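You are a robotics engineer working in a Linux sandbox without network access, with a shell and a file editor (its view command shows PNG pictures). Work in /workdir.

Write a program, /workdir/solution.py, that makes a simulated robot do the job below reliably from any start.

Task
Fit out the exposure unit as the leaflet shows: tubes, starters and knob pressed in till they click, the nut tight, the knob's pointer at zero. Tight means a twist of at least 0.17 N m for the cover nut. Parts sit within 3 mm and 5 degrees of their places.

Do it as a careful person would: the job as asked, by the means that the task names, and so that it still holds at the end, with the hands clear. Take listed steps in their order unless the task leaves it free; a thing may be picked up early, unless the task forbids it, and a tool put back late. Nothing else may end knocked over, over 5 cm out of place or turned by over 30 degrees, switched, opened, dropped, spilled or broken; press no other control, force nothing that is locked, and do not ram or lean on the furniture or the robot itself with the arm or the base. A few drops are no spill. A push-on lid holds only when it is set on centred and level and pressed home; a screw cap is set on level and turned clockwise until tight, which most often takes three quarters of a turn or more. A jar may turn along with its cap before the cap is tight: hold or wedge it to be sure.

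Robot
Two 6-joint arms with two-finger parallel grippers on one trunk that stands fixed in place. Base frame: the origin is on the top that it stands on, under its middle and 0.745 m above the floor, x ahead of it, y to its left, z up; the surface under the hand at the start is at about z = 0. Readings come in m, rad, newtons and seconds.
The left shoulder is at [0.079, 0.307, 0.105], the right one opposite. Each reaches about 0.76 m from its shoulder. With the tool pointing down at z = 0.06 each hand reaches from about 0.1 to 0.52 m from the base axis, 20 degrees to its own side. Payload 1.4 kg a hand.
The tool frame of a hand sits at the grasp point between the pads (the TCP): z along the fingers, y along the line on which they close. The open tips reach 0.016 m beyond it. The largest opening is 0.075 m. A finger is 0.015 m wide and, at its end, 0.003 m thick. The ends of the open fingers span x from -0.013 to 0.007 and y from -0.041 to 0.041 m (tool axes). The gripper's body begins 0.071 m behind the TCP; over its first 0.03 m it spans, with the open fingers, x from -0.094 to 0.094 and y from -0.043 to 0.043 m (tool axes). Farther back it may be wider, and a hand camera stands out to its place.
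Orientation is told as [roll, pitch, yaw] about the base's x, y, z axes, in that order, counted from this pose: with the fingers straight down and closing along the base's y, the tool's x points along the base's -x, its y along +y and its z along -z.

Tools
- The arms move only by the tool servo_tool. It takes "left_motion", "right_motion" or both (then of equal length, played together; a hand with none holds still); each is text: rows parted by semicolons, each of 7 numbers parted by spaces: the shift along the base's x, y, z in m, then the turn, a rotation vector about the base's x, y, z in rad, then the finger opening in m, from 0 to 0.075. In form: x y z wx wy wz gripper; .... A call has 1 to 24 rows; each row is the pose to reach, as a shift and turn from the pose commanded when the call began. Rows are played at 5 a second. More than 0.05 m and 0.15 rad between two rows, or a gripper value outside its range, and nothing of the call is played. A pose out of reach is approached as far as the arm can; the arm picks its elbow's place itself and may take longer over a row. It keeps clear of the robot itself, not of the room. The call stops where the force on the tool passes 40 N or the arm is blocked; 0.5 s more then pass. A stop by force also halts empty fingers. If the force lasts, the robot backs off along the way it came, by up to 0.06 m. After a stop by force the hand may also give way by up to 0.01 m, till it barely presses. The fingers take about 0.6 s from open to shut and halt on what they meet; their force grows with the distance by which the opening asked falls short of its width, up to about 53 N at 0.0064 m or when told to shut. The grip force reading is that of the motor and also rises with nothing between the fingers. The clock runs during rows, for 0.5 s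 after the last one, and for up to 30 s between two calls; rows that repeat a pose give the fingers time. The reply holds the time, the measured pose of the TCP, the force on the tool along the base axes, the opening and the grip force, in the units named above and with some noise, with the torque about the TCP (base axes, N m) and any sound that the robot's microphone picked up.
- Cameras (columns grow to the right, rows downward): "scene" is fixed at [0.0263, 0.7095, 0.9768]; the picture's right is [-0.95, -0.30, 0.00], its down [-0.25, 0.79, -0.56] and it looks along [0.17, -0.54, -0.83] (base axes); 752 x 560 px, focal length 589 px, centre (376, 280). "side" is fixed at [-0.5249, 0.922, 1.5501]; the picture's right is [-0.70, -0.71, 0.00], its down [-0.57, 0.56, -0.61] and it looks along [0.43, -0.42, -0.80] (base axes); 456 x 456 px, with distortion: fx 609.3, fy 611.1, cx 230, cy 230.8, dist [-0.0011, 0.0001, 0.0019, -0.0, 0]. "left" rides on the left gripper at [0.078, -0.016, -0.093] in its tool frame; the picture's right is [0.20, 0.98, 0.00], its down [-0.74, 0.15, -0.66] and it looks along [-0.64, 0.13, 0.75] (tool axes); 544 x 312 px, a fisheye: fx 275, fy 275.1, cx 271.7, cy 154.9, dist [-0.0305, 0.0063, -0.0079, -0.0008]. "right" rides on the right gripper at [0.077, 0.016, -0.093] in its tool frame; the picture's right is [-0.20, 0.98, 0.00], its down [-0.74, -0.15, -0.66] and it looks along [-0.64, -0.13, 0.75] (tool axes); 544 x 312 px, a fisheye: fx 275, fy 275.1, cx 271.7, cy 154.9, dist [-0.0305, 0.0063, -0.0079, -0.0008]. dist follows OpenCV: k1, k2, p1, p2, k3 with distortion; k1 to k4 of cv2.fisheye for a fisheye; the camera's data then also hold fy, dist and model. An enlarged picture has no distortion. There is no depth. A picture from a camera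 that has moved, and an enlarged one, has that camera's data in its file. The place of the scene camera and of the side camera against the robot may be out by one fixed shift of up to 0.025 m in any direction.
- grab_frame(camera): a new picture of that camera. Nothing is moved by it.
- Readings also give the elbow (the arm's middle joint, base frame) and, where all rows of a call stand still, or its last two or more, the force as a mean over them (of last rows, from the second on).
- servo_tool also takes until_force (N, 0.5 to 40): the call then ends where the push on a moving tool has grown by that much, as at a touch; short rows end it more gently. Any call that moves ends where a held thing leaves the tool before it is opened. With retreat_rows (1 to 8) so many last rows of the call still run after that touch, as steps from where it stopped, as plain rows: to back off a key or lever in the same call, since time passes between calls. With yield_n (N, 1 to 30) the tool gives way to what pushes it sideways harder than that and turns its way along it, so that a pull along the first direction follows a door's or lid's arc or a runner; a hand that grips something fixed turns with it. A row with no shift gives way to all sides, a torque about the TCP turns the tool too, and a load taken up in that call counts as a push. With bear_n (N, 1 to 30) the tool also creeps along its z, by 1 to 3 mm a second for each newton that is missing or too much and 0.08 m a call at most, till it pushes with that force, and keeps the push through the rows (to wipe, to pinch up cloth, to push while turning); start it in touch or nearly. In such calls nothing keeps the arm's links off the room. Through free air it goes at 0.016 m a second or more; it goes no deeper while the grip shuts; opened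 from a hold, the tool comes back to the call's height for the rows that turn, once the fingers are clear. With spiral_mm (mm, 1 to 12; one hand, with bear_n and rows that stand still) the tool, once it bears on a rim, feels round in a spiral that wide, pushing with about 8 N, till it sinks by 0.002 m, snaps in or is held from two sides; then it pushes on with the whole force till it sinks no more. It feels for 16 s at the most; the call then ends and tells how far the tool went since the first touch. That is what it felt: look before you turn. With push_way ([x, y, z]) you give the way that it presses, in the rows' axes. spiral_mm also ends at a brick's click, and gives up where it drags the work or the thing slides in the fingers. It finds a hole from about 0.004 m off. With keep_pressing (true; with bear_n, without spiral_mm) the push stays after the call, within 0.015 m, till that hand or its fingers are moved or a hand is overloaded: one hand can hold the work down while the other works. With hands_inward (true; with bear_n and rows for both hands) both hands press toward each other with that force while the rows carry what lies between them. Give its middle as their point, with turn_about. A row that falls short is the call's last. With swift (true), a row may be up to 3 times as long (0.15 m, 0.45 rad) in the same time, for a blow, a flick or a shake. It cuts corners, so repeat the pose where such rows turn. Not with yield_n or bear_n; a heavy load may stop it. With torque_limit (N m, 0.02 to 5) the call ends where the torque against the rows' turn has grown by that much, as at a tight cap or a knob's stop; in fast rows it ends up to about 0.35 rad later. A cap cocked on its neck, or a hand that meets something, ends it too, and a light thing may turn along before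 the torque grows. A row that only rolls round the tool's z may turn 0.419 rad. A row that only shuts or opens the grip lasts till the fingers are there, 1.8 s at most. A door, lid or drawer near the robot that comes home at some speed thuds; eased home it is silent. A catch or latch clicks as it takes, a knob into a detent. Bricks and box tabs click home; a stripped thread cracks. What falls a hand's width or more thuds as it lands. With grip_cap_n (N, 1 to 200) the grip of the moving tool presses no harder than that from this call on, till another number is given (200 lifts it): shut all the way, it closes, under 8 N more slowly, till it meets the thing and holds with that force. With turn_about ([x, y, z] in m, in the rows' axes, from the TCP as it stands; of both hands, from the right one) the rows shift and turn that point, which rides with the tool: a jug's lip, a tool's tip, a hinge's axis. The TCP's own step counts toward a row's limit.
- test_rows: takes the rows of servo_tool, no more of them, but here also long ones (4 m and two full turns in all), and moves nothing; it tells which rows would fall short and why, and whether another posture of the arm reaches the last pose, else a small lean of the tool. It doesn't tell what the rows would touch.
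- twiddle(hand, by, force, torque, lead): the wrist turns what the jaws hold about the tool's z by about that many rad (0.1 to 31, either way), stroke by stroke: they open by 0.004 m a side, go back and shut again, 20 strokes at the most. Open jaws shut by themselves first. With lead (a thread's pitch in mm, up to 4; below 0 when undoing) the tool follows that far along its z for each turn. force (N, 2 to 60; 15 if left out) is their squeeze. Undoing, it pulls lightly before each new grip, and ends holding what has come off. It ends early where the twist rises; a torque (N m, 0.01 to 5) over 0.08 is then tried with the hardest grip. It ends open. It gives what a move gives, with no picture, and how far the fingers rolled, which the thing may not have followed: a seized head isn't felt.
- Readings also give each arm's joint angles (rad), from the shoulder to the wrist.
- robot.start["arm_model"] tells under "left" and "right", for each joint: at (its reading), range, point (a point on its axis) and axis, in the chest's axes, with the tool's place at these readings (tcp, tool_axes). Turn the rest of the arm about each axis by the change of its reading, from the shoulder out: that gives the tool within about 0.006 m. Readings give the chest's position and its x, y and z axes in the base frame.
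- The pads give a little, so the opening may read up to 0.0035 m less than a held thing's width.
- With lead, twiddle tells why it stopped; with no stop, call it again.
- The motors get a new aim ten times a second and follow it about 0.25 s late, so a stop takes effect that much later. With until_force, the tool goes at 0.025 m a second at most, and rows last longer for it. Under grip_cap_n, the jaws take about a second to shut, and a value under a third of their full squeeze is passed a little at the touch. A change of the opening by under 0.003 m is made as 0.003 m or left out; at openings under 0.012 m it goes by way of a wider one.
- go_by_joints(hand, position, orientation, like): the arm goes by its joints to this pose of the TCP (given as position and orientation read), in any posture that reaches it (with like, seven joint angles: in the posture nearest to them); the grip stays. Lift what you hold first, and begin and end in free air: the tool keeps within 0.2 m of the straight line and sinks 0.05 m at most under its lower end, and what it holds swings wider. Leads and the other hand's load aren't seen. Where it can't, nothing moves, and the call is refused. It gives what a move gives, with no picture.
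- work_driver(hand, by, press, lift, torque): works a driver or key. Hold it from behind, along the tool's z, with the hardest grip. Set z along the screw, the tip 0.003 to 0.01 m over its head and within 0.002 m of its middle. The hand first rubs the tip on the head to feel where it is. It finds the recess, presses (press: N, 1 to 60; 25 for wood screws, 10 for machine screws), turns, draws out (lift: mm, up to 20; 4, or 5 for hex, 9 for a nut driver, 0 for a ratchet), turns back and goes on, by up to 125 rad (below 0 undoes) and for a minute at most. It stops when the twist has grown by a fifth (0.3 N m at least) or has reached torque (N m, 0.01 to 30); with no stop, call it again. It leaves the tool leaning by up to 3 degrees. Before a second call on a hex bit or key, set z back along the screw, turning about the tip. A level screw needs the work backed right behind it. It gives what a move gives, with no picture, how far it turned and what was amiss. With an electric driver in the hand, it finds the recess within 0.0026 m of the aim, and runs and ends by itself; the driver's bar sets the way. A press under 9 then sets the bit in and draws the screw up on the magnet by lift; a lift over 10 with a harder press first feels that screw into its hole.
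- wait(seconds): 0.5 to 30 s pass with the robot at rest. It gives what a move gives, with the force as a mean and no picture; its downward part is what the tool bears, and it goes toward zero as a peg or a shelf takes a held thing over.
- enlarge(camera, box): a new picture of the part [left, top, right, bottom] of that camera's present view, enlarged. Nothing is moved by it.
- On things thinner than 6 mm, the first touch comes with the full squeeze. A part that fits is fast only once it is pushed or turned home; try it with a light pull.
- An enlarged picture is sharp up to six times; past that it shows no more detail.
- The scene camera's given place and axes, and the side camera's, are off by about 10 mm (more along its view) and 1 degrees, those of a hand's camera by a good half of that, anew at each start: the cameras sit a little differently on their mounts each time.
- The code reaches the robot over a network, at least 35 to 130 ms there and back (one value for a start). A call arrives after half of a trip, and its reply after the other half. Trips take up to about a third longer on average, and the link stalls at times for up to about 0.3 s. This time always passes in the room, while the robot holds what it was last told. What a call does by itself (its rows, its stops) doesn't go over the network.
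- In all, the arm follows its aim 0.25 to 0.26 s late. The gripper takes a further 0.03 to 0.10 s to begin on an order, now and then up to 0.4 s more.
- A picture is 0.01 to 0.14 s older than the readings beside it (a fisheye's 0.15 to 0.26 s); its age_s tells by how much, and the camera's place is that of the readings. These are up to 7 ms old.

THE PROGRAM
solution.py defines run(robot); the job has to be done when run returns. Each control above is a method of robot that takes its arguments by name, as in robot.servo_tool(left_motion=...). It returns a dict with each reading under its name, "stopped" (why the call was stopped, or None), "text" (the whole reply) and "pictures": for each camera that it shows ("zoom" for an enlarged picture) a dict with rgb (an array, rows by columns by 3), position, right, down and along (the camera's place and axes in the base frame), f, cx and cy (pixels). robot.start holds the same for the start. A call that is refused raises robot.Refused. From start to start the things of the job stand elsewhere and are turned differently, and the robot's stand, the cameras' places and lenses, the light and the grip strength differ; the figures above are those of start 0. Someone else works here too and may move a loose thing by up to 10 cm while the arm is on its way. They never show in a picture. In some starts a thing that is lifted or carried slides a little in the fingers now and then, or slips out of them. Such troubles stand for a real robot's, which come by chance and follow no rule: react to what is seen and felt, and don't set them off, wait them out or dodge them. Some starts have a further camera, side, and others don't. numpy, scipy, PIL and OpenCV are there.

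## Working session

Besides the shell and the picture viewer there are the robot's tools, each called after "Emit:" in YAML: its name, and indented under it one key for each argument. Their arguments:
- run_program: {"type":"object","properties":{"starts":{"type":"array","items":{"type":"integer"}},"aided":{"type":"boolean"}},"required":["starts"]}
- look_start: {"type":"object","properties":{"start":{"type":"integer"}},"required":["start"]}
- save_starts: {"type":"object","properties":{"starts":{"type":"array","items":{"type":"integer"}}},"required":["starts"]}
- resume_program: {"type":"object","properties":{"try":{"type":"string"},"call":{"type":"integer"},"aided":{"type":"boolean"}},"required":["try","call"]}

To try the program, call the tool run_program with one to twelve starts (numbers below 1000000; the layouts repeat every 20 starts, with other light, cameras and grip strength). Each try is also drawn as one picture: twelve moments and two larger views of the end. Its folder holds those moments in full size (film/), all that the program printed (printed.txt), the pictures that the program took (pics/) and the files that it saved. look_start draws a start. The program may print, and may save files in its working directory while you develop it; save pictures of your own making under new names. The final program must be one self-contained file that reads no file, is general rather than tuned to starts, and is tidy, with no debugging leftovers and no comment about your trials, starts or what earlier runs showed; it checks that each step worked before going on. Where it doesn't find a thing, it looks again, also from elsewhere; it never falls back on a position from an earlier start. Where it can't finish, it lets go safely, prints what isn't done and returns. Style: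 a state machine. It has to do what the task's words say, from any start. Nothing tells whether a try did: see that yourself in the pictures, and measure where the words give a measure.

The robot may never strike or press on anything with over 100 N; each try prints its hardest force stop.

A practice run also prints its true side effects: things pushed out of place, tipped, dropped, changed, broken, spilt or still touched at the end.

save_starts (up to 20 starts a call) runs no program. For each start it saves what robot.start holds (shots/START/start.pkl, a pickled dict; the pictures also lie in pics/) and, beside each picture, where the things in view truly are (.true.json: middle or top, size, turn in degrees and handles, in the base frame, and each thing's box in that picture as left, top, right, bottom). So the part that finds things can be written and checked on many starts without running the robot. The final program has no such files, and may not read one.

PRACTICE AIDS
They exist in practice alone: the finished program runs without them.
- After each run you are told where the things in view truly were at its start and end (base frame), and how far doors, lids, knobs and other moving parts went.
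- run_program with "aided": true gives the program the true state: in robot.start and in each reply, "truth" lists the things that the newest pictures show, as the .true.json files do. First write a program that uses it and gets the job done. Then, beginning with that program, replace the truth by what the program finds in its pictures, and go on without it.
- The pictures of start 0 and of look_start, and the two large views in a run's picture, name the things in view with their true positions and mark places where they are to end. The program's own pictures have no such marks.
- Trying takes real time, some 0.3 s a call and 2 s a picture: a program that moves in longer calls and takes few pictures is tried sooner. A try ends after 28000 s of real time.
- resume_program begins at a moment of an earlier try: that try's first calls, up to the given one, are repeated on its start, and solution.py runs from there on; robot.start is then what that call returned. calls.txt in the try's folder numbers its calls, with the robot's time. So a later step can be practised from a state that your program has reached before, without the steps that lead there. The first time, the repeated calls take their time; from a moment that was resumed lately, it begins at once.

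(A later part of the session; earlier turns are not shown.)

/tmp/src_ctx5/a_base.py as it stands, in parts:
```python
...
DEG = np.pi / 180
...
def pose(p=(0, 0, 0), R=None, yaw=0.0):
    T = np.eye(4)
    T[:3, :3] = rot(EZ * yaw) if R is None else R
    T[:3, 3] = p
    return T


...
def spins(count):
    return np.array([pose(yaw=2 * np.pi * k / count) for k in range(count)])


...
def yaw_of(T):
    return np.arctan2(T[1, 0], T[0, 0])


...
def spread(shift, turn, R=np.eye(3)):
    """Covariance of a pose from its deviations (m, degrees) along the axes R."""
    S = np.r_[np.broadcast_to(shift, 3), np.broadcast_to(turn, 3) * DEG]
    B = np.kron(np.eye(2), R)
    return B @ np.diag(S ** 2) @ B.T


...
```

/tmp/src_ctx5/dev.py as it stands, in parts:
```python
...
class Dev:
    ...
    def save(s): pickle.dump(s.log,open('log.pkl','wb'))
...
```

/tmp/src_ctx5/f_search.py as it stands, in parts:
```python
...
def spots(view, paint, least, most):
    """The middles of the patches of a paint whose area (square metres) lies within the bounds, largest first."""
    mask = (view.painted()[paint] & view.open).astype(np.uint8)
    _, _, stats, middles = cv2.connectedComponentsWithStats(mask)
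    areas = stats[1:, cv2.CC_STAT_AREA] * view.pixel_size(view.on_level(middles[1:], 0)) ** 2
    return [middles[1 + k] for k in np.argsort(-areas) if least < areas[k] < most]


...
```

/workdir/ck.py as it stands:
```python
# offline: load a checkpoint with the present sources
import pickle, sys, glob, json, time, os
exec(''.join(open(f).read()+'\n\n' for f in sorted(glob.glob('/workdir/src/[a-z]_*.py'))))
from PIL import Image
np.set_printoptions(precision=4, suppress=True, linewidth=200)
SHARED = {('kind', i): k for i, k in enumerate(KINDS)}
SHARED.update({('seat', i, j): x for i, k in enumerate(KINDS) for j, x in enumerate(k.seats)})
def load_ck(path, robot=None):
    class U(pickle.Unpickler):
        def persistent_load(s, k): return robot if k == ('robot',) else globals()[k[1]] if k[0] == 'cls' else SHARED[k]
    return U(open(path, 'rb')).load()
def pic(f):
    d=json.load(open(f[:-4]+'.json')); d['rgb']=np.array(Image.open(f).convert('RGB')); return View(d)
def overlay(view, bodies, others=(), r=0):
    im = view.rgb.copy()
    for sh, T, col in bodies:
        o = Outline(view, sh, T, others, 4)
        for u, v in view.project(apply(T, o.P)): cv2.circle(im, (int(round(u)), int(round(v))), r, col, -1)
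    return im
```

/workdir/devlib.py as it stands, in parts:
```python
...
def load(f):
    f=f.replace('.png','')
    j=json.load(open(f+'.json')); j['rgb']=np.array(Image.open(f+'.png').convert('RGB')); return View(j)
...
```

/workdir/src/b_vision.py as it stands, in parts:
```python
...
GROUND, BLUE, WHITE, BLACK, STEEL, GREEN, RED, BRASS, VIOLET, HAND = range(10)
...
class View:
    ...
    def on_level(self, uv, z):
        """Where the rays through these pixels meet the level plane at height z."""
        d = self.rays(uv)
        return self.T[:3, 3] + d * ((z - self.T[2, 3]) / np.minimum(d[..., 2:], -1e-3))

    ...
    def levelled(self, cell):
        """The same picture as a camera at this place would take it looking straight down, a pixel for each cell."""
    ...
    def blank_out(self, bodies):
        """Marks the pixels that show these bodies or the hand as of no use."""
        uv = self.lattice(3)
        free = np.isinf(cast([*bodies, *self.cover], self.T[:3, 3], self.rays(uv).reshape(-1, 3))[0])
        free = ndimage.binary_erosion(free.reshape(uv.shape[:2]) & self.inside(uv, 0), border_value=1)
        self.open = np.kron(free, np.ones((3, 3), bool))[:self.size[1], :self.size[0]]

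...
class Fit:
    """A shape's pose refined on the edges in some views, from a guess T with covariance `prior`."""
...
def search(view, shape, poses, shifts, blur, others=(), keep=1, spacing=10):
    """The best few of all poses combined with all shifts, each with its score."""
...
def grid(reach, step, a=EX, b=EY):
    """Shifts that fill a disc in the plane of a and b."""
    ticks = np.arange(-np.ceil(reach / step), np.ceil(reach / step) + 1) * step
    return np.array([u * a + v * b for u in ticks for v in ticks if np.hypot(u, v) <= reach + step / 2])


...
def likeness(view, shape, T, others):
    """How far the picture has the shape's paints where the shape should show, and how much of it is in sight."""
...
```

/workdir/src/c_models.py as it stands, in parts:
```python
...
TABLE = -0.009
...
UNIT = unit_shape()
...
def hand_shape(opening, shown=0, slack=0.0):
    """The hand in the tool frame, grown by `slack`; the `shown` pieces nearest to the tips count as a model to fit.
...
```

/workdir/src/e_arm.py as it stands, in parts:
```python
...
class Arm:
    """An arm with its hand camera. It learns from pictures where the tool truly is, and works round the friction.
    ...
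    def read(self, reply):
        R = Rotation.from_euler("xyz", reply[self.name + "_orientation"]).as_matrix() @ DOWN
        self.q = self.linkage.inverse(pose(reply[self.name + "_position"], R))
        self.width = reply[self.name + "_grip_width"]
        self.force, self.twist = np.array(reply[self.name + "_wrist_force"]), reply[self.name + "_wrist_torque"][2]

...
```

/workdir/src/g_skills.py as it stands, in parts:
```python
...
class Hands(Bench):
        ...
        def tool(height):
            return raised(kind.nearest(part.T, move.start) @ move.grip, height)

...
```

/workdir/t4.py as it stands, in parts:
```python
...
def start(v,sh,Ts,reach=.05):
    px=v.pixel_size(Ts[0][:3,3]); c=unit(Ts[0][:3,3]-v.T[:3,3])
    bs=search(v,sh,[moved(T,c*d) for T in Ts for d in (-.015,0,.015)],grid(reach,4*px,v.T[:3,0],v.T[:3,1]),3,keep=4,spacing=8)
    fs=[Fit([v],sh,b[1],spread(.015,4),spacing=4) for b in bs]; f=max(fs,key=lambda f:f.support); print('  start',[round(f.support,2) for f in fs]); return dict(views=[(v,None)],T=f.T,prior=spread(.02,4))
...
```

```bash
cd /workdir && cat > t15.py <<'EOF'
exec(open('/workdir/ck.py').read())
class Fake:
    def __init__(s,n): s.start=pickle.load(open(f'/workdir/shots/{n}/start.pkl','rb'))
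ims=[]
for s in (15,4,5,6,7,12,19):
    f=sorted(glob.glob(f'runs/013_start{s}/pics/*left.png'))[1]
    tr=pickle.load(open(f'runs/013_start{s}/trace.pkl','rb'))
    e=[e for e in tr if e['name']=='left' and e['n']<=5][-1]
    a=Arm(Fake(s),'left',[]); a.base=pose((-0.35,-0.15,TABLE)); a.q=e['q']; a.aim=a.q.copy()
    v=pic(f); v.T=a.tool@a.mount; v.cover=[(hand_shape(0.075,slack=0.001),a.tool)]
    v.blank_out([]); top=v.levelled(0.003)
    uv=spots(v,BLUE,0.008,0.3)[0]; t0=time.time()
    starts = pose(v.on_level(uv, 0.04) * (1, 1, 0)) @ spins(60)
    found = search(top, UNIT, starts, grid(0.11, 0.008), 2, keep=6, spacing=7)
    print(s,'%.1fs'%(time.time()-t0),v.on_level(uv, 0.04))
    for sc,T in found:
        fit=Fit([v],UNIT,T,spread(0.008,(6,6,8)),[],widths=(8,5,3,2,1.5,1))
        print('   %.3f'%sc,T[:2,3],'%.0f'%(yaw_of(T)/DEG),'-> sup %.2f'%fit.support,np.round(likeness(v,UNIT,fit.T,[]),2),fit.T[:3,3],'%.0f'%(yaw_of(fit.T)/DEG))
EOF
python3 t15.py
```

```text
15 3.2s [0.0043 0.1382 0.04  ]
   0.434 [0.0443 0.0982] 6 -> sup 0.70 [0.67 0.76] [0.0432 0.1035 0.0151] 2
   0.431 [0.0523 0.1062] 0 -> sup 0.70 [0.67 0.76] [0.0433 0.1035 0.015 ] 2
   0.396 [0.0683 0.1062] -6 -> sup 0.70 [0.67 0.76] [0.0433 0.1035 0.0149] 2
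   0.374 [0.0363 0.0982] 12 -> sup 0.70 [0.67 0.76] [0.0432 0.1035 0.0151] 2
   0.333 [0.0843 0.1142] -12 -> sup 0.20 [0.6  0.73] [0.0751 0.1116 0.0024] -8
   0.333 [0.0203 0.0902] 18 -> sup 0.20 [0.62 0.82] [0.0213 0.0935 0.0029] 14
4 5.0s [0.0088 0.0255 0.04  ]
   0.358 [0.0328 0.0735] 180 -> sup 0.55 [0.93 0.81] [ 0.0298  0.0793 -0.0195] 180
   0.345 [0.0168 0.0575] 6 -> sup 0.19 [0.83 0.74] [ 0.0181  0.0501 -0.0031] 6
   0.341 [ 0.0328 -0.0065] 0 -> sup 0.65 [0.97 0.7 ] [ 0.0294 -0.0026 -0.0191] -0
   0.323 [0.0408 0.0575] -6 -> sup 0.20 [0.82 0.72] [0.0353 0.0535 0.0002] -2
   0.323 [0.0568 0.0575] 168 -> sup 0.25 [0.8  0.74] [ 0.0568  0.0633 -0.0044] 169
   0.319 [0.0168 0.0175] 174 -> sup 0.21 [0.78 0.71] [ 0.02    0.0236 -0.0041] 175
5 4.5s [-0.0074  0.1146  0.04  ]
   0.445 [0.0166 0.0986] 0 -> sup 0.66 [0.78 0.81] [ 0.0189  0.0967 -0.0235] -0
   0.415 [0.0246 0.0986] -6 -> sup 0.64 [0.77 0.8 ] [ 0.0191  0.0971 -0.022 ] -1
   0.398 [0.0006 0.0986] 6 -> sup 0.69 [0.79 0.81] [ 0.0186  0.0961 -0.0257] -0
   0.344 [-0.0074  0.0906] 12 -> sup 0.70 [0.79 0.81] [ 0.0186  0.0962 -0.0257] -0
   0.336 [0.0406 0.0906] -12 -> sup 0.64 [0.77 0.8 ] [ 0.0192  0.0972 -0.0216] -1
   0.314 [0.0166 0.0906] 18 -> sup 0.20 [0.65 0.76] [ 0.0213  0.0896 -0.0015] 15
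6 4.9s [-0.0204  0.0469  0.04  ]
   0.525 [-0.0204  0.0949] 0 -> sup 0.79 [0.99 0.76] [-0.0194  0.0969  0.005 ] 1
   0.493 [-0.0284  0.0949] 6 -> sup 0.79 [0.99 0.76] [-0.0195  0.0969  0.0051] 1
   0.460 [-0.0044  0.0949] -6 -> sup 0.79 [0.99 0.76] [-0.0194  0.0969  0.005 ] 1
   0.394 [-0.0444  0.0949] 12 -> sup 0.79 [0.99 0.76] [-0.0195  0.0969  0.0051] 1
   0.380 [0.0036 0.1029] -12 -> sup 0.79 [0.99 0.76] [-0.0194  0.0969  0.005 ] 1
   0.354 [-0.0524  0.0869] 18 -> sup 0.33 [0.93 0.78] [-0.0292  0.0924  0.0012] 6
7 3.8s [ 0.0202 -0.0175  0.04  ]
   0.379 [ 0.0282 -0.0975] 0 -> sup 0.81 [0.88 0.57] [ 0.0291 -0.1004 -0.0011] 0
   0.360 [ 0.0202 -0.0975] -6 -> sup 0.81 [0.88 0.57] [ 0.029  -0.1004 -0.001 ] 0
   0.337 [ 0.0202 -0.0815] 174 -> sup 0.24 [0.8 0.6] [ 0.0284 -0.0736  0.0004] -180
   0.337 [ 0.0442 -0.0975] 6 -> sup 0.81 [0.88 0.57] [ 0.0293 -0.1004 -0.0014] 0
   0.335 [ 0.0282 -0.0175] 180 -> sup 0.51 [0.73 0.69] [ 0.0281 -0.0184  0.0008] -180
   0.331 [ 0.0922 -0.0335] 90 -> sup 0.30 [0.66 0.73] [ 0.0884 -0.0351 -0.0024] 90
12 5.0s [-0.0232 -0.0164  0.04  ]
   0.375 [-0.0152 -0.0484] 0 -> sup 0.70 [0.78 0.63] [-0.0172 -0.0487  0.    ] 1
   0.371 [0.0488 0.0156] 90 -> sup 0.29 [0.62 0.84] [0.0467 0.0157 0.0008] 91
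   0.346 [-0.0152 -0.0244] 180 -> sup 0.25 [0.74 0.68] [-0.0178 -0.02   -0.0004] -179
   0.335 [0.0408 0.0236] 96 -> sup 0.26 [0.63 0.86] [ 0.0456  0.0179 -0.003 ] 93
   0.326 [-0.0072 -0.0484] 6 -> sup 0.70 [0.78 0.63] [-0.0172 -0.0487  0.    ] 1
   0.321 [0.0488 0.0156] 84 -> sup 0.26 [0.63 0.85] [ 0.047   0.014  -0.0002] 90
19 4.7s [0.0023 0.0677 0.04  ]
   0.488 [0.0103 0.0997] 0 -> sup 0.71 [0.73 0.79] [ 0.0169  0.0999 -0.0187] -1
   0.473 [0.0263 0.0997] -6 -> sup 0.71 [0.73 0.79] [ 0.017   0.0999 -0.0188] -1
   0.435 [0.0023 0.0997] 6 -> sup 0.71 [0.73 0.8 ] [ 0.0169  0.0999 -0.0186] -1
   0.383 [0.0343 0.1077] -12 -> sup 0.71 [0.73 0.79] [ 0.0171  0.1    -0.0188] -1
   0.368 [-0.0137  0.0917] 12 -> sup 0.71 [0.73 0.8 ] [ 0.0168  0.0999 -0.0186] -1
   0.337 [0.0503 0.1077] -18 -> sup 0.23 [0.65 0.74] [ 0.0418  0.103  -0.0061] -13
```

```bash
cd /workdir && echo == 19; grep -v "fit f.*\(hand\|unit\)" runs/013_start19/log.txt | cut -c1-190 | awk '/STATE fetch.*tube/{f=1} f' | sed -n 1,100p
```

```text
== 19
[124] STATE fetch t 377 cpu 112 tube left cost 0.3 (-166.0 320.9 19.1) -> (-29.0 41.0 27.7) grip (8.9 0.0 1.3) z [ 0.148  -0.1392 -0.9791]
[128]   fingers left (0.075,) width 0.0748 0.0 moved (-0.4 -0.1 -0.2)(-0.0 0.1 0.1)
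[129]   fit f0129_029_tube sup 0.86 n 162 moved (1.6 2.7 1.6)(0.0 0.0 -1.0) pri (4.7 4.4 1.8) post (0.1 2.2 0.7)
[130]   fingers left (np.float64(0.027),) width 0.0266 0.0 moved (0.1 0.1 -0.2)(-0.0 0.2 0.1)
[131]   slide left (0.8 1.4 -28.6)(0.2 -1.0 -1.2) left (0.1 -2.1 -0.6)(0.1 -0.4 0.1) F [ 1.2 -0.2  1.2]
[132]   fit f0132_030_tube sup 0.87 n 155 moved (0.1 0.2 -0.1)(0.2 -0.0 -0.1) pri (2.6 2.2 1.2) post (0.1 1.6 0.5)
[133]   slide left (0.2 -1.9 -20.7)(0.2 -0.4 -0.1) left (0.1 -1.7 0.6)(0.0 -0.2 -0.1) F [0.7 0.5 1.3]
[137]   home left (0.2 -1.7 0.6)(0.0 -0.2 -0.1) -> (0.1 -1.0 1.6)(0.2 -0.1 -0.2) in 4
[138]   fingers left (0, 200) width 0.0144 60.0 moved (0.3 -0.3 -0.1)(0.0 -0.1 -0.1)
[139]   slide left (0.0 0.0 40.0)(0.0 0.0 0.0) left (-0.6 3.3 1.3)(0.8 -0.3 0.1) F [ 0.5 -0.5 -2.2]
[140]   fit f0140_031_tube sup 0.78 n 81 moved (0.1 -0.0 -0.4)(0.3 0.0 -0.2) pri (0.3 1.0 1.0) post (0.1 1.0 0.6)
[140]   HOLD (-135.4 278.0 30.0)(-0.7 -0.0 -0.1) grip (-1.2 0.0 -1.0)(0.2 0.4 0.0) truth-est (-0.6 2.0 -0.7) yaw -90.0 tilt 3
[140] STATE seat t 407 cpu 115
[146]   fit f0146_034_tube sup 0.92 n 83 moved (0.0 0.0 -0.0)(-0.5 0.0 -0.1) pri (0.3 1.0 1.0) post (0.3 1.0 0.6)
[146]   HOLD (3.2 0.2 41.0)(-0.3 -0.0 0.1) grip (-1.6 -0.0 -1.0)(0.1 0.7 -0.0) truth-est (-0.2 -3.2 -0.7) yaw 90.0 tilt 21
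[147]   slide left (-3.2 4.4 -21.5)(2.8 0.0 -0.1) left (-1.0 0.7 1.1)(0.1 -0.3 0.2) F [ 0.1 -0.1  1.6]
[148]   fit f0148_036_tube sup 0.93 n 79 moved (-0.0 0.0 0.2)(-0.3 0.0 -0.1) pri (0.3 1.0 1.0) post (0.3 1.0 0.6)
[148]   HOLD (0.7 4.5 18.4)(2.6 -0.0 -0.2) grip (-1.8 -0.0 -1.0)(0.0 0.5 -0.0) truth-est (0.3 -3.5 -1.1) yaw 90.0 tilt 21
[149]   TEXT servo_tool {} None ['heard: snap']
[150]   GROPE (-0.3 2.4 1.6)(0.6 -0.0 0.3) F [-0.9 -1.4  9.6]
[150] STATE press t 433 cpu 117
[151]   PUSH 12 (0.6 3.6 2.6)(0.8 0.0 0.3) F [-3.2 -0.1 19.7]
[152]   PUSH 0 (-0.1 3.0 1.4)(0.5 -0.0 0.3) F [-1.5 -1.3  9.2]
[152] STATE release t 437 cpu 117
[154]   TEXT servo_tool {} None ['heard: pop']
[154]   fingers left (0.0264,) width 0.0264 0.0 moved (0.0 0.1 0.0)(0.0 -0.0 0.0)
[155] TROUBLE Trouble('the tube has come out of its catch')
[155] STATE recover t 442 cpu 117
[157]   fingers left (0.0264,) width 0.0264 0.1 moved (0.0 0.0 0.0)(0.0 0.0 0.0)
[158] STATE survey t 447 cpu 117
[160]   fingers left (0.075,) width 0.0748 0.0 moved (-0.1 -0.0 -0.0)(-0.0 0.0 -0.0)
[160]  LOOK (-29.1 44.0 10.0) left
[162]  LOOK (-40.0 110.0 10.0) left
[164]  LOOK (-40.0 -110.0 10.0) left
[166]  LOOK (150.0 110.0 10.0) left
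[171]   fingers right (0.075,) width 0.0748 0.1 moved (0.2 2.9 1.7)(0.6 -0.4 0.3)
[171]  LOOK (-250.0 110.0 10.0) right
[175]  LOOK (150.0 -110.0 10.0) left
[178]  LOOK (-250.0 -110.0 10.0) right
[181]  LOOK (-40.0 330.0 10.0) left
[183]  LOOK (150.0 330.0 10.0) left
[185]  LOOK (-250.0 330.0 10.0) left
[189]  LOOK (-40.0 -330.0 10.0) right
[192]  LOOK (150.0 -330.0 10.0) right
[196]  LOOK (-250.0 -330.0 10.0) left
[199]  LOOK (-40.0 550.0 10.0) left
[201]  LOOK (150.0 550.0 10.0) left
[204]  LOOK (-250.0 550.0 10.0) left
[208]  LOOK (-40.0 -550.0 10.0) right
[210]  LOOK (150.0 -550.0 10.0) right
[214]  LOOK (-250.0 -550.0 10.0) left
[215] STATE choose t 631 cpu 162
[215] STATE fetch t 631 cpu 162 tube left cost 0.6 (-129.1 328.1 19.2) -> (-29.0 41.0 27.7) grip (9.0 0.0 0.0) z [ 0.1494  0.     -0.9888]
[219]   fit f0219_037_tube sup 0.86 n 149 moved (0.3 -3.1 0.1)(-0.5 0.0 -0.1) pri (4.9 4.4 1.3) post (0.1 2.0 0.8)
[220]   fingers left (np.float64(0.027),) width 0.0266 0.0 moved (0.4 1.2 -1.7)(0.3 -0.1 0.1)
[221]   slide left (1.0 -3.8 -31.0)(-1.2 0.3 0.1) left (-0.0 -1.4 -1.9)(-0.8 0.3 -0.1) F [-0.5  0.7  0.9]
[222]   fit f0222_038_tube sup 0.85 n 146 moved (0.3 -0.4 -0.4)(0.0 0.0 -0.0) pri (2.8 2.3 1.0) post (0.1 1.6 0.6)
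[223]   slide left (0.2 -1.8 -22.2)(-0.7 0.3 -0.2) left (-0.1 -0.2 0.2)(0.3 0.1 0.2) F [1.2 0.9 0.7]
[223]   home left (-0.1 -0.2 0.2)(0.3 0.1 0.2) -> (-0.1 -0.2 0.2)(0.3 0.1 0.2) in 0
[224]   fingers left (0, 200) width 0.0144 60.1 moved (0.1 -0.0 -0.2)(0.0 -0.0 -0.0)
[225]   slide left (0.0 0.0 40.0)(0.0 0.0 0.0) left (0.9 2.5 3.7)(0.6 -0.4 0.2) F [-0.2 -0.3 -2. ]
[226]   fit f0226_039_tube sup 0.84 n 78 moved (0.0 0.0 0.1)(-0.1 0.0 0.2) pri (0.3 1.0 1.0) post (0.1 1.0 0.6)
[226]   HOLD (-100.3 281.7 27.5)(-1.0 0.0 -0.2) grip (-0.3 -0.0 0.2)(-0.2 -0.3 -0.0) truth-est (0.3 -0.7 -0.2) yaw -90.0 tilt 1
[226] STATE seat t 653 cpu 164
[231]   fit f0231_042_tube sup 0.89 n 77 moved (-0.1 -0.0 -0.0)(1.1 -0.0 0.1) pri (0.3 1.0 1.0) post (0.1 1.0 0.7)
[231]   HOLD (-0.4 -0.7 38.5)(1.4 -0.0 0.1) grip (-0.2 0.1 0.2)(0.1 -1.4 0.0) truth-est (0.4 0.7 -1.2) yaw -90.0 tilt 1
[232]   slide left (0.4 5.6 -19.0)(1.1 0.0 -0.1) left (0.7 -0.5 0.7)(0.2 -0.3 0.3) F [0.1 0.1 2.3]
[233]   fit f0233_044_tube sup 0.75 n 77 moved (0.0 0.1 0.8)(-2.4 0.1 0.6) pri (0.3 1.0 1.0) post (0.1 1.0 0.7)
[233]   HOLD (-0.6 5.0 19.8)(-1.3 -0.0 0.1) grip (-1.0 -0.1 0.1)(-0.9 2.0 -0.0) truth-est (-0.4 -0.0 -1.5) yaw -90.0 tilt 2
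[235]   GROPE (5.1 -9.4 17.2)(-2.1 0.0 -1.6) F [-2.3 -1.3 13.2]
[237]   slide left (0.0 0.0 22.8)(0.0 0.0 0.0) left (1.9 0.8 -0.2)(-0.0 -0.2 0.1) F [-0.1  0.6 -0.8]
[242]   fit f0242_047_tube sup 0.80 n 77 moved (-0.0 0.0 0.2)(-0.7 0.0 -0.4) pri (0.3 1.0 1.0) post (0.1 1.0 0.7)
[242]   HOLD (2.3 0.5 41.1)(1.7 -0.0 -0.6) grip (-0.5 -0.0 0.2)(0.3 0.4 -0.0) truth-est (-0.3 0.5 -0.8) yaw -91.0 tilt 1
[243]   slide left (-2.3 -4.9 -21.6)(-4.2 0.0 0.6) left (-0.5 -1.5 -1.1)(-0.9 0.0 0.3) F [ 0.5 -1.2  4. ]
[244]   fit f0244_049_tube sup 0.75 n 76 moved (-0.1 0.0 0.2)(-0.4 -0.0 -0.3) pri (0.3 1.0 1.0) post (0.1 1.0 0.7)
[244]   HOLD (0.2 -3.1 20.8)(-1.2 0.0 -0.4) grip (-0.4 0.0 0.2)(0.3 0.2 0.0) truth-est (-0.2 1.1 -0.5) yaw -90.0 tilt 3
[246]   GROPE (2.6 0.2 16.1)(-1.6 0.0 0.0) F [-3.8  4.5 17.9]
[248]   slide left (0.0 0.0 23.9)(0.0 0.0 0.0) left (2.4 -0.1 1.9)(0.1 -0.3 -0.0) F [ 0.1  0.  -1.9]
[248] TROUBLE Trouble('the tube does not go in')
[248] STATE recover t 700 cpu 169
[252]   fit f0252_050_tube sup 0.80 n 70 moved (0.0 -0.0 0.1)(0.1 0.0 0.2) pri (0.4 1.0 1.0) post (0.1 1.0 0.7)
[253]   slide left (-1.4 0.4 -25.5)(-0.4 -0.0 -0.4) left (-0.9 0.2 -0.5)(-0.0 0.1 -0.1) F [ 0.6 -0.1  2. ]
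[254]   GROPE (-100.1 285.9 -7.2)(-0.3 0.0 0.4) F [0.1 0.6 3.1]
[256]   fingers left (0.0263,) width 0.0262 0.1 moved (0.1 -0.1 0.0)(0.0 -0.0 -0.0)
[257] STATE survey t 720 cpu 171
[260]   fingers left (0.075,) width 0.0750 0.1 moved (-0.9 -0.4 -0.2)(-0.1 0.3 -0.1)
[260]  LOOK (-129.1 326.9 10.0) left
[263]  LOOK (-40.0 330.0 10.0) left
[265]  LOOK (-250.0 330.0 10.0) left
[267]  LOOK (-40.0 110.0 10.0) left
[270]  LOOK (-40.0 550.0 10.0) left
[274]  LOOK (-250.0 110.0 10.0) right
[277]  LOOK (-250.0 550.0 10.0) left
[279]  LOOK (150.0 330.0 10.0) left
[281]  LOOK (150.0 110.0 10.0) left
[283]  LOOK (150.0 550.0 10.0) left
[286]  LOOK (-40.0 -110.0 10.0) right
[289]  LOOK (-250.0 -110.0 10.0) right
[292]  LOOK (150.0 -110.0 10.0) left
[295]  LOOK (-40.0 -330.0 10.0) left
```

```bash
cd /workdir && grep -c "heard: pop" runs/01[013]_*/log.txt; for s in 4 6 7 12; do echo == $s; awk '/STATE fetch/{k=$8} k=="tube" && /heard|GROPE|PUSH|RESULT/' runs/013_start$s/log.txt | cut -c1-90 | sed -E 's/TEXT servo_tool \{\} None//; s/ +/ /g' | tr '\n' ';' | sed 's/RESULT/\nRESULT/g' | cut -c1-330; echo; done; grep -n -B6 -A3 "pop" runs/008_*/log.txt | cut -c1-200 | head -40
```

```text
runs/010_start0/log.txt:1
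runs/010_start16/log.txt:1
runs/010_start9/log.txt:0
runs/011_start0/log.txt:0
runs/011_start1/log.txt:0
runs/011_start2/log.txt:0
runs/011_start3/log.txt:0
runs/013_start12/log.txt:0
runs/013_start15/log.txt:0
runs/013_start19/log.txt:1
runs/013_start4/log.txt:0
runs/013_start5/log.txt:0
runs/013_start6/log.txt:0
runs/013_start7/log.txt:0
== 4
[203] GROPE (0.5 -1.1 0.4)(0.0 -0.0 0.1) F [ 0. -2. 7.9];[204] ['heard: snap'];[204] PUSH 12 (0.9 -0.2 1.1)(0.2 -0.0 0.0) F [ 0.1 -3.4 17.9];[205] PUSH 18 (-1.2 0.8 -1.8)(0.4 0.0 0.1) F [-1.5 -3.4 23.7];[206] PUSH 0 (-0.1 -0.0 0.5)(0.1 -0.0 -0.0) F [-1.3 -2.1 7.9];[211] 
RESULT tube truth-est (-0.0 0.0 0.3) yaw 90.0 tilt 2;[234] GROPE (-0.1 -0.7 0.7)(0.3 0.0 -0.1) F [ 3. -1.2 0.9];[235] ['heard: snap'];[235] PUSH 12 (0.7 -0.8 1.5)(0.3 -0.0 -0.2) F [-1.1 0. 12.1];[236] PUSH 18 (0.6 -0.5 1.9)(0.4 0.0 -0.2) F [ 0. -0.6 17.6];[237] PUSH 0 (-0.2 -0.8 0.9)(-0.0 0.0 -0.2) F [-0.1 -0.7 1.2];[242] 
RESULT tube truth-est (0.0 0.0 0.3) yaw 90.0 tilt 21;[264] GROPE (-0.2 -2.4 0.4)(0.0 -0.0 0.1) F [ 2.5 -1.9 7.7];[265] ['heard: snap'];[265] PUSH 12 (0.5 -1.3 1.0)(-0.1 -0.0 0.0) F [ 0.3 -0.6 18.2];[266] PUSH 18 (0.7 -1.4 1.4)(-0.2 -0.0 0.0) F [-1. -0.4 23.5];[267] PUSH 0 (0.3 -0.7 0.5)(-0.1 -0.0 0.1) F [-1.7 -0.8 6.2];[272] 
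RESULT tube truth-est (-0.0 0.0 0.3) yaw 90.0 tilt 8;[296] GROPE (2.5 -3.3 12.2)(-0.8 -0.0 0.1) F [-0.2 -2.8 16.1];[306] ['heard: snap'];[307] GROPE (-0.2 0.1 0.8)(-0.2 0.0 0.1) F [ 0.8 -0.6 6.3];[308] PUSH 12 (0.7 -0.7 1.4)(-0.4 0.0 0.1) F [ 0.2 -1.5 18.1];[309] PUSH 0 (-0.0 0.0 0.5)(-0.3 -0.0 0.1) F [-1. -0.9 7. ];[314] 
RESULT tube truth-est (0.0 0.0 0.3) yaw 90.0 tilt 2;

== 6
[208] GROPE (0.2 -0.7 0.6)(0.2 -0.0 -0.1) F [-1.1 -1.8 6.9];[209] ['heard: snap'];[209] PUSH 12 (1.0 0.8 0.2)(0.3 -0.0 0.0) F [-2.4 -1. 18.7];[210] PUSH 18 (-0.2 0.9 -1.2)(0.5 0.0 -0.0) F [-2.1 -1.3 21.1];[211] PUSH 0 (-0.1 0.5 0.6)(0.2 0.0 -0.1) F [-3.3 -1.6 7.2];[216] 
RESULT tube truth-est (0.0 -0.0 0.3) yaw 90.0 tilt 16;[240] GROPE (0.1 0.1 0.4)(0.3 0.0 0.0) F [-1.2 -1.4 9.5];[241] ['heard: snap'];[241] PUSH 12 (1.3 0.8 0.4)(0.2 0.0 0.1) F [-1.8 -3.2 19.7];[242] PUSH 18 (-1.0 1.5 -3.3)(0.2 -0.0 0.2) F [-0.4 -1.6 21.9];[243] PUSH 0 (0.1 0.6 0.3)(-0.0 0.0 0.1) F [-2.1 -1.6 10.3];[248] 
RESULT tube truth-est (-0.0 -0.0 0.3) yaw 90.0 tilt 14;[277] GROPE (-0.3 0.3 0.4)(-0.2 0.0 -0.0) F [-0.1 1.2 6.8];[278] ['heard: snap'];[278] PUSH 12 (0.3 -0.7 0.2)(-0.3 0.0 0.0) F [ 0.8 2. 17.5];[279] PUSH 18 (-0.4 -1.3 -0.6)(-0.4 0.0 -0.0) F [-0.2 1.9 23.6];[280] PUSH 0 (-0.0 -0.7 0.8)(-0.1 0.0 -0.1) F [-1.3 1.4 6.3];[285] 
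RESULT tube truth-est (-0.0 -0.0 0.3) yaw -90.0 tilt 7;[307] GROPE (0.6 1.5 0.6)(0.6 0.0 -0.2) F [ 0.2 -1.1 3.6];[308] PUSH 12 (0.3 1.1 0.1)(0.6 -0.0 -0.4) F [ 0.3 -0.4 17.3];[309] ['heard: snap'];[309] PUSH 18 (-0.3 1.5 0.1)(0.5 0.0 -0.3) F [-0.1 -1.9 23.2];[310] PUSH 23 (-3.2 1.7 -2.0)(0.6 0.0 -0.4) F [ 0.4 -1.8 26.3];[311] PU
RESULT tube truth-est (0.0 -0.0 0.3) yaw 90.0 tilt 1;

== 7
[134] ['heard: snap'];[134] GROPE (-0.1 -1.0 0.6)(-0.0 -0.0 -0.0) F [ 0.7 -3.4 2.5];[135] PUSH 12 (0.4 -1.6 0.9)(-0.4 -0.0 -0.1) F [ 1.1 -3.7 13.6];[136] PUSH 0 (0.2 -0.5 0.6)(-0.6 0.0 -0.1) F [ 1.8 -4.1 1.4];[141] 
RESULT tube truth-est (-0.0 -0.0 0.3) yaw 90.0 tilt 6;[164] GROPE (-0.2 -1.1 0.7)(0.1 0.0 -0.3) F [ 2.9 -2.9 2.9];[165] ['heard: snap'];[165] PUSH 12 (0.4 -1.5 -0.4)(-0.1 -0.0 -0.3) F [ 1.6 -2.2 12. ];[166] PUSH 18 (0.1 -1.3 -0.9)(-0.1 0.0 -0.3) F [ 1.3 -1.6 17. ];[167] PUSH 0 (0.0 -0.4 0.6)(-0.3 0.0 -0.3) F [-0.4 -1.7 -0.1];[17
RESULT tube truth-est (0.0 -0.0 0.3) yaw 90.0 tilt 3;[194] GROPE (-0.6 -0.4 0.7)(0.3 -0.0 0.2) F [ 3.2 -2.6 1.1];[195] PUSH 12 (-0.6 -0.8 -0.8)(-0.1 -0.0 0.1) F [-0.1 -1.8 11. ];[196] ['heard: snap'];[196] PUSH 18 (-0.3 -2.5 -1.4)(-0.5 0.0 0.0) F [ 2.1 -1.9 18.4];[197] PUSH 23 (-1.9 -1.1 -3.3)(-0.5 0.0 -0.0) F [ 1.5 -2.9 21.3];[
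RESULT tube truth-est (-0.0 -0.0 0.3) yaw 90.0 tilt 11;[223] ['heard: snap'];[224] GROPE (0.2 0.1 0.4)(-0.1 0.0 0.3) F [ 2.1 -3.8 3.2];[225] PUSH 12 (-0.3 -0.8 0.1)(-0.5 0.0 0.1) F [ 1.8 -2.4 12.7];[226] PUSH 0 (0.2 -0.1 0.3)(-0.5 -0.0 0.3) F [-1.6 -0.8 -0.6];[231] 
RESULT tube truth-est (0.0 -0.0 0.3) yaw 90.0 tilt 2;

== 12
[144] GROPE (0.8 1.1 1.5)(0.2 -0.0 0.1) F [ 1.2 -2.8 2.3];[145] ['heard: snap'];[145] PUSH 12 (2.1 0.0 2.1)(-0.4 -0.0 -0.1) F [ 1.8 -3.4 13.3];[146] PUSH 18 (1.9 -0.6 2.0)(-0.5 0.0 -0.2) F [ 1.8 -1.1 17.9];[147] PUSH 0 (0.4 1.1 1.1)(-0.5 0.0 -0.1) F [-0.3 -0.7 0.9];[152] 
RESULT tube truth-est (-0.0 -0.0 0.3) yaw 90.0 tilt 2;[174] GROPE (0.2 -0.2 1.7)(-0.3 -0.0 0.1) F [-3.4 2.5 0.2];[175] ['heard: snap'];[175] PUSH 12 (0.1 0.1 1.3)(0.5 -0.0 0.1) F [-2.9 2.7 11.2];[176] PUSH 18 (1.0 0.4 1.5)(0.8 -0.0 0.2) F [-2.4 4.2 18.7];[177] PUSH 0 (-0.5 -0.1 1.4)(0.3 0.0 0.1) F [-2.9 2.6 1.8];[182] 
RESULT tube truth-est (0.0 -0.0 0.3) yaw 90.0 tilt 9;[204] GROPE (-0.8 -0.5 1.1)(0.2 -0.0 0.0) F [ 2.4 -2.4 3.6];[205] ['heard: snap'];[205] PUSH 12 (0.5 -0.5 1.2)(-0.1 0.0 -0.0) F [ 1.7 -2.4 13.5];[206] PUSH 18 (0.8 -1.1 0.9)(-0.3 -0.0 -0.1) F [ 1.1 -2.5 19.3];[207] PUSH 0 (0.2 -0.5 0.9)(-0.5 0.0 0.0) F [ 0.9 -1.8 1.9];[212] 
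RESULT tube truth-est (-0.0 -0.0 0.3) yaw 90.0 tilt 10;[236] ['heard: snap'];[236] GROPE (0.2 -0.4 0.5)(-0.3 -0.0 0.1) F [ 1.7 -3.1 2.2];[237] PUSH 12 (0.4 -0.7 0.8)(-0.9 -0.0 0.1) F [ 1.1 -2.4 11.6];[238] PUSH 0 (0.5 -0.4 0.5)(-0.7 0.0 0.2) F [ 0.3 -1.5 3.1];[243] 
RESULT tube truth-est (0.0 -0.0 0.3) yaw 90.0 tilt 1;

181-[112]  off (-3.5 1.6 -1.8)(1.3 0.0 0.2) truth-est (4.5 -2.6 3.8) yaw 90.0 tilt 21
182-[113]   TEXT servo_tool {} None ["left joints allow a turn about the tool's z of: [1.047, -3.142]"]
183-[113]  relax (-2.1 1.6 3.1)(1.5 -0.0 0.2) F [-4.4  2.4  4.1]
184-[114]   fit f0114_044_unit sup 0.41 n 211 moved (-1.7 0.3 -0.7)(0.2 0.3 -0.3) prior (0.9 1.2 0.7)(0.2 0.2 0.3) post (0.3 0.1 0.2)(0.1 0.1 0.1) 0.3s
185-[114]   fit f0114_045_tube sup 0.89 n 89 moved (-0.0 -0.1 0.1)(-0.6 -0.0 -0.0) prior (0.4 1.3 0.8)(3.0 1.5 3.0) post (0.2 1.1 0.4)(0.4 1.2 0.2) 0.1s
186-[114]  off (-2.1 1.5 3.3)(0.9 0.0 0.1) truth-est (3.1 -2.5 -2.3) yaw 90.0 tilt 21
187:[115]   TEXT servo_tool {} None ["left joints allow a turn about the tool's z of: [1.047, -3.142]", 'heard: pop']
188-[115]   fingers left (np.float64(0.027),) width 0.0273 0.0 moved (-2.3 0.3 -1.0)(-0.1 0.8 0.1)
189-[116]   TEXT servo_tool {} None ["left joints allow a turn about the tool's z of: [1.047, -3.142]"]
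190-[116]   slide left (0.0 0.0 40.0)(0.0 0.0 0.0) left (-0.8 -1.4 1.7)(-0.1 -0.0 -0.2) F [-0.4  0.5 -1.6]
```

```bash
cd /workdir && for s in 0 16; do echo == 010_$s; grep -v "fit f" runs/010_start$s/log.txt | grep -B14 -A8 "heard: pop" | cut -c1-170; done; ls runs/013_start19/pics | sed -n '/^1[5-9][0-9]\|^2[0-2]/p' | tr '\n' ' ' | cut -c1-900; ls runs/013_start19/*.jpg | sed -n 28,40p
```

```text
== 010_0
[540]   HOLD (1.6 0.2 0.2)(-2.2 -3.3 -0.0) grip (-1.5 0.3 -0.2)(0.8 2.9 -0.2) truth-est (-0.6 0.8 1.3) yaw 92.0 tilt 2
[544]   home right (-1.6 -0.2 10.9)(2.2 3.3 0.0) -> (-2.1 -3.1 -3.0)(-2.5 3.6 0.0) in 4
[545]   HOLD (0.4 3.1 14.7)(3.4 -0.5 0.0) grip (-0.0 0.0 -1.1)(-0.1 -0.2 0.1) truth-est (0.6 0.9 0.8) yaw 92.0 tilt 4
[549]   home right (-0.4 -3.1 -3.7)(-3.4 0.5 -0.0) -> (1.0 0.3 4.1)(-2.0 -1.0 -0.4) in 4
[550]   TEXT servo_tool {} None ['heard: snap']
[550]   GROPE (0.1 0.2 -0.8)(-0.2 -0.2 -0.0) F [-2.7 -4.1  8.6]
[550] STATE press t 1285 cpu 238
[551]   PUSH 12 (1.3 1.7 2.2)(-0.3 -0.9 -0.0) F [-3.7 -4.3 21. ]
[552]   PUSH 18 (1.2 1.4 -1.4)(-0.8 -0.7 -0.0) F [-2.6 -3.2 26.9]
[553]   PUSH 23 (0.8 1.2 -1.2)(-0.9 -0.7 -0.0) F [-4.2 -4.1 29.5]
[554]   TEXT servo_tool {} stopped in row 3 (right hand): the arm was blocked; the commanded pose is now the measured one ['stopped in row 3 (right hand): the arm was blo
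[554] TROUBLE Trouble('the right arm was stopped: stopped in row 3 (right hand): the arm was blocked; the commanded pose is now the measured one')
[554] STATE recover
[555]   fingers left (0.0437,) width 0.0439 0.1 moved (-3.2 -3.0 -4.2)(-0.9 0.5 -0.1)
[559]   TEXT servo_tool {} None ['heard: pop']
[562]   slide right (5.0 3.2 -15.6)(-10.1 5.5 -0.0) left (2.4 3.0 3.1)(0.8 0.2 0.1) F [-4.1 -1.7 -1.2]
[563]   GROPE (6.5 -169.1 -7.9)(-0.5 -0.7 -0.0) F [-3.1 -1.9  2. ]
[565]   fingers right (0.0318,) width 0.0317 0.1 moved (-1.6 -0.5 -1.4)(-0.1 0.3 0.1)
[566] SKIP starter
[566] STATE choose t 1316 cpu 240
[566] STATE fetch t 1316 cpu 240 timer cover right cost 0.9 (58.7 -216.7 13.0) -> (0.0 -122.0 60.0) grip (35.5 0.0 13.7) z [ 0.2756  0.     -0.9613]
[568]   fingers right (np.float64(0.0206),) width 0.0207 0.0 moved (0.4 -0.5 -0.0)(-0.3 -0.2 -0.0)
[570]   slide right (4.0 2.1 -27.8)(-0.4 -0.3 -0.2) left (2.4 1.5 2.6)(-0.1 -0.9 -0.1) F [ 0.5 -0.6  1.8]
== 010_16
[230]   HOLD (-1.3 0.0 39.0)(0.7 0.0 -0.2) grip (1.2 -0.2 0.4)(-0.2 -0.5 0.4) truth-est (0.3 1.0 -2.0) yaw -90.0 tilt 4
[231]   slide left (1.3 0.1 -14.5)(-0.7 -0.0 0.2) left (0.2 0.8 0.3)(0.1 0.2 0.4) F [ 0.9 -1.3  2.5]
[232]   HOLD (-0.3 -1.0 24.3)(-0.0 0.0 -0.4) grip (1.2 -0.1 0.5)(-0.2 -0.5 0.4) truth-est (0.3 1.0 -2.3) yaw -91.0 tilt 3
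[234]   TEXT servo_tool {} None ['heard: snap']
[234]   GROPE (0.0 -0.9 3.1)(-0.9 0.0 -0.2) F [-0.4 -0.4  6.8]
[234] STATE press t 672 cpu 164
[235]   PUSH 12 (0.8 -1.1 3.5)(-1.2 -0.0 -0.1) F [-0.9 -1.3 18.9]
[236]   PUSH 18 (-1.0 -2.0 1.9)(-1.5 -0.0 -0.0) F [-1.2 -0.8 24.2]
[237]   PUSH 23 (-1.4 -3.0 -0.1)(-1.7 -0.0 -0.1) F [-1.  -0.4 26.1]
[238]   PUSH 28 (-1.2 -3.7 0.2)(-2.0 -0.0 -0.1) F [-1.4 -0.2 30.7]
[239]   PUSH 32 (-1.0 -3.9 0.5)(-2.0 0.0 -0.2) F [-1.9 -1.6 36.3]
[240]   PUSH 0 (0.4 -0.4 2.9)(-0.9 0.0 -0.1) F [-1.9  0.9  5.4]
[240] TROUBLE Trouble('the tube did not click')
[240] STATE recover
[241]   TEXT servo_tool {} None ['heard: pop']
[245]   slide left (-1.7 -0.6 -23.6)(0.0 -0.0 -0.1) left (-0.6 -0.2 1.4)(0.1 -0.2 0.4) F [0.4 0.3 1.8]
[246]   GROPE (-125.1 27.1 -17.4)(-0.4 0.0 -7.3) F [-0.3  1.3  8.6]
[248]   fingers left (0.026500000000000003,) width 0.0265 0.1 moved (-0.0 0.2 0.0)(-0.0 -0.0 0.1)
[249] SKIP tube
[249] STATE choose t 699 cpu 165
[249] STATE fetch t 699 cpu 165 tube left cost 0.5 (-164.8 330.3 21.3) -> (67.0 41.0 27.0) grip (8.7 0.0 -2.5) z [ 0.1436 -0.2756 -0.9505]
[252]   fingers left (np.float64(0.027),) width 0.0265 0.0 moved (-0.1 0.3 0.1)(-0.0 -0.1 -0.0)
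[253] TROUBLE Trouble('the tube is not where it was')
152_left.json 152_left.png 153_zoom.json 153_zoom.png 159_zoom.json 159_zoom.png 162_zoom.json 162_zoom.png 171_zoom.json 171_zoom.png 176_left.json 176_left.png 177_zoom.json 177_zoom.png 179_zoom.json 179_zoom.png 193_left.json 193_left.png 196_left.json 196_left.png 198_left.json 198_left.png 200_left.json 200_left.png 206_right.json 206_right.png 210_left.json 210_left.png 214_right.json 214_right.png 217_left.json 217_left.png 219_left.json 219_left.png 221_left.json 221_left.png 226_right.json 226_right.png 229_right.json 229_right.png 
runs/013_start19/f0124_028_reflector.jpg
runs/013_start19/f0129_029_tube.jpg
runs/013_start19/f0132_030_tube.jpg
runs/013_start19/f0140_031_tube.jpg
runs/013_start19/f0145_032_unit.jpg
runs/013_start19/f0146_033_unit.jpg
runs/013_start19/f0146_034_tube.jpg
runs/013_start19/f0148_035_unit.jpg
runs/013_start19/f0148_036_tube.jpg
runs/013_start19/f0219_037_tube.jpg
runs/013_start19/f0222_038_tube.jpg
runs/013_start19/f0226_039_tube.jpg
runs/013_start19/f0230_040_unit.jpg
```

```bash
cd /workdir && python3 - <<'EOF'
from PIL import Image
import numpy as np
a=Image.open('runs/013_start19/pics/193_left.png').convert('RGB').resize((1088,624),Image.LANCZOS)
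b=Image.open('runs/013_start19/f0148_036_tube.jpg').resize((624,624))
Image.fromarray(np.hstack([np.array(a),np.array(b)])).save('/tmp/m.png')
import pickle
np.set_printoptions(precision=4,suppress=True,linewidth=200)
for e in pickle.load(open('runs/013_start19/trace.pkl','rb')):
    if 149<=e['n']<=155: print(e['n'],e['aim0']-e['q0'],e['brace0'],e['q']-e['q0'],e['force'],[l for l in e['text'].split('\n') if 'left_pos' in l or 'left_grip' in l or 'left_wrist_t' in l or 'heard' in l]); print('    ',e['kw']['left_motion'].split(';')[-1])
EOF
```

```text
149 [ 0.0103  0.0095  0.0189 -0.0156  0.0145  0.0142] [ 0.     -0.0007 -0.0006 -0.0003  0.0007 -0.0001] [-0.0185  0.0126  0.053  -0.0705 -0.0399 -0.0001] [-0.1 -0.8  5.2] ['left_position: [0.35, 0.2949, 0.0408]', 'left_wrist_torque: [0.03, 0.13, 0.1]', 'left_grip_width: 0.0144', 'left_grip_force: 59.8', 'heard: snap']
      -0.00058 -0.00356 -0.02172 -0.07568 0.00190 -0.00176 0.00000
150 [-0.0046  0.0169  0.028  -0.0317 -0.0237 -0.0134] [ 0.     -0.0007 -0.0006 -0.0004  0.0004 -0.0001] [ 0.      0.0001  0.0003 -0.0004  0.      0.    ] [-0.9 -1.4  9.6] ['left_position: [0.35, 0.2949, 0.0407]', 'left_wrist_torque: [0.06, 0.12, 0.0]', 'left_grip_width: 0.0144', 'left_grip_force: 60.2']
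      -0.00012 0.00044 -0.00081 0.00025 0.00104 0.00003 0.00000
151 [-0.006   0.0184  0.0294 -0.0333 -0.0237 -0.0149] [ 0.     -0.0007 -0.0006 -0.0004  0.0004 -0.0001] [-0.0013 -0.003   0.0073 -0.0062 -0.0021 -0.0029] [-3.2 -0.1 19.7] ['left_position: [0.3494, 0.295, 0.0397]', 'left_wrist_torque: [-0.07, 0.01, 0.03]', 'left_grip_width: 0.0144', 'left_grip_force: 60.1']
      -0.02400 -0.00287 -0.02123 -0.01992 0.11032 0.00261 0.00000
152 [-0.0047  0.0254  0.0238 -0.0248 -0.0277 -0.012 ] [ 0.      0.0392  0.0369  0.0212 -0.0242  0.0039] [-0.0007 -0.0022  0.0003 -0.003   0.0004 -0.0002] [-1.5 -1.3  9.2] ['left_position: [0.3502, 0.2952, 0.0403]', 'left_wrist_torque: [0.07, -0.02, 0.02]', 'left_grip_width: 0.0144', 'left_grip_force: 59.7']
      0.02402 0.00285 0.02123 0.01983 -0.11036 -0.00262 0.00000
153 [-0.004   0.0235  0.0218 -0.0242 -0.0221 -0.0118] [ 0.     -0.0007 -0.0006 -0.0004  0.0004 -0.0001] [ 0.0001 -0.0003 -0.0008  0.0013  0.002  -0.0001] [ 0.2 -1.1  1.6] ['left_position: [0.3502, 0.2955, 0.0406]', 'left_wrist_torque: [0.05, -0.02, 0.02]', 'left_grip_width: 0.0144', 'left_grip_force: 59.7']
      0.00248 0.00225 0.01151 0.01830 -0.02005 0.01010 0.00000
154 [-0.0001  0.0003  0.0008 -0.0013 -0.002   0.0001] [ 0. -0. -0. -0.  0. -0.] [-0.0004 -0.      0.      0.     -0.     -0.0004] [ 0.3 -1.1 -0.4] ['left_position: [0.3502, 0.2956, 0.0406]', 'left_wrist_torque: [0.03, 0.03, 0.04]', 'left_grip_width: 0.0264', 'left_grip_force: 0.0', 'heard: pop']
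      0.00000 0.00000 0.00000 0.00000 0.00000 0.00000 0.02640
155 [ 0.0002  0.0003  0.0007 -0.0013 -0.002   0.0005] [0. 0. 0. 0. 0. 0.] [-0.0004 -0.0438 -0.1316  0.1854  0.0011  0.0003] [ 0.6 -0.1 -2.3] ['left_position: [0.3475, 0.2962, 0.0832]', 'left_wrist_torque: [0.03, -0.01, 0.04]', 'left_grip_width: 0.0264', 'left_grip_force: 0.0']
      0.00153 -0.00016 0.05442 -0.00197 -0.01869 0.00000 0.02640
```

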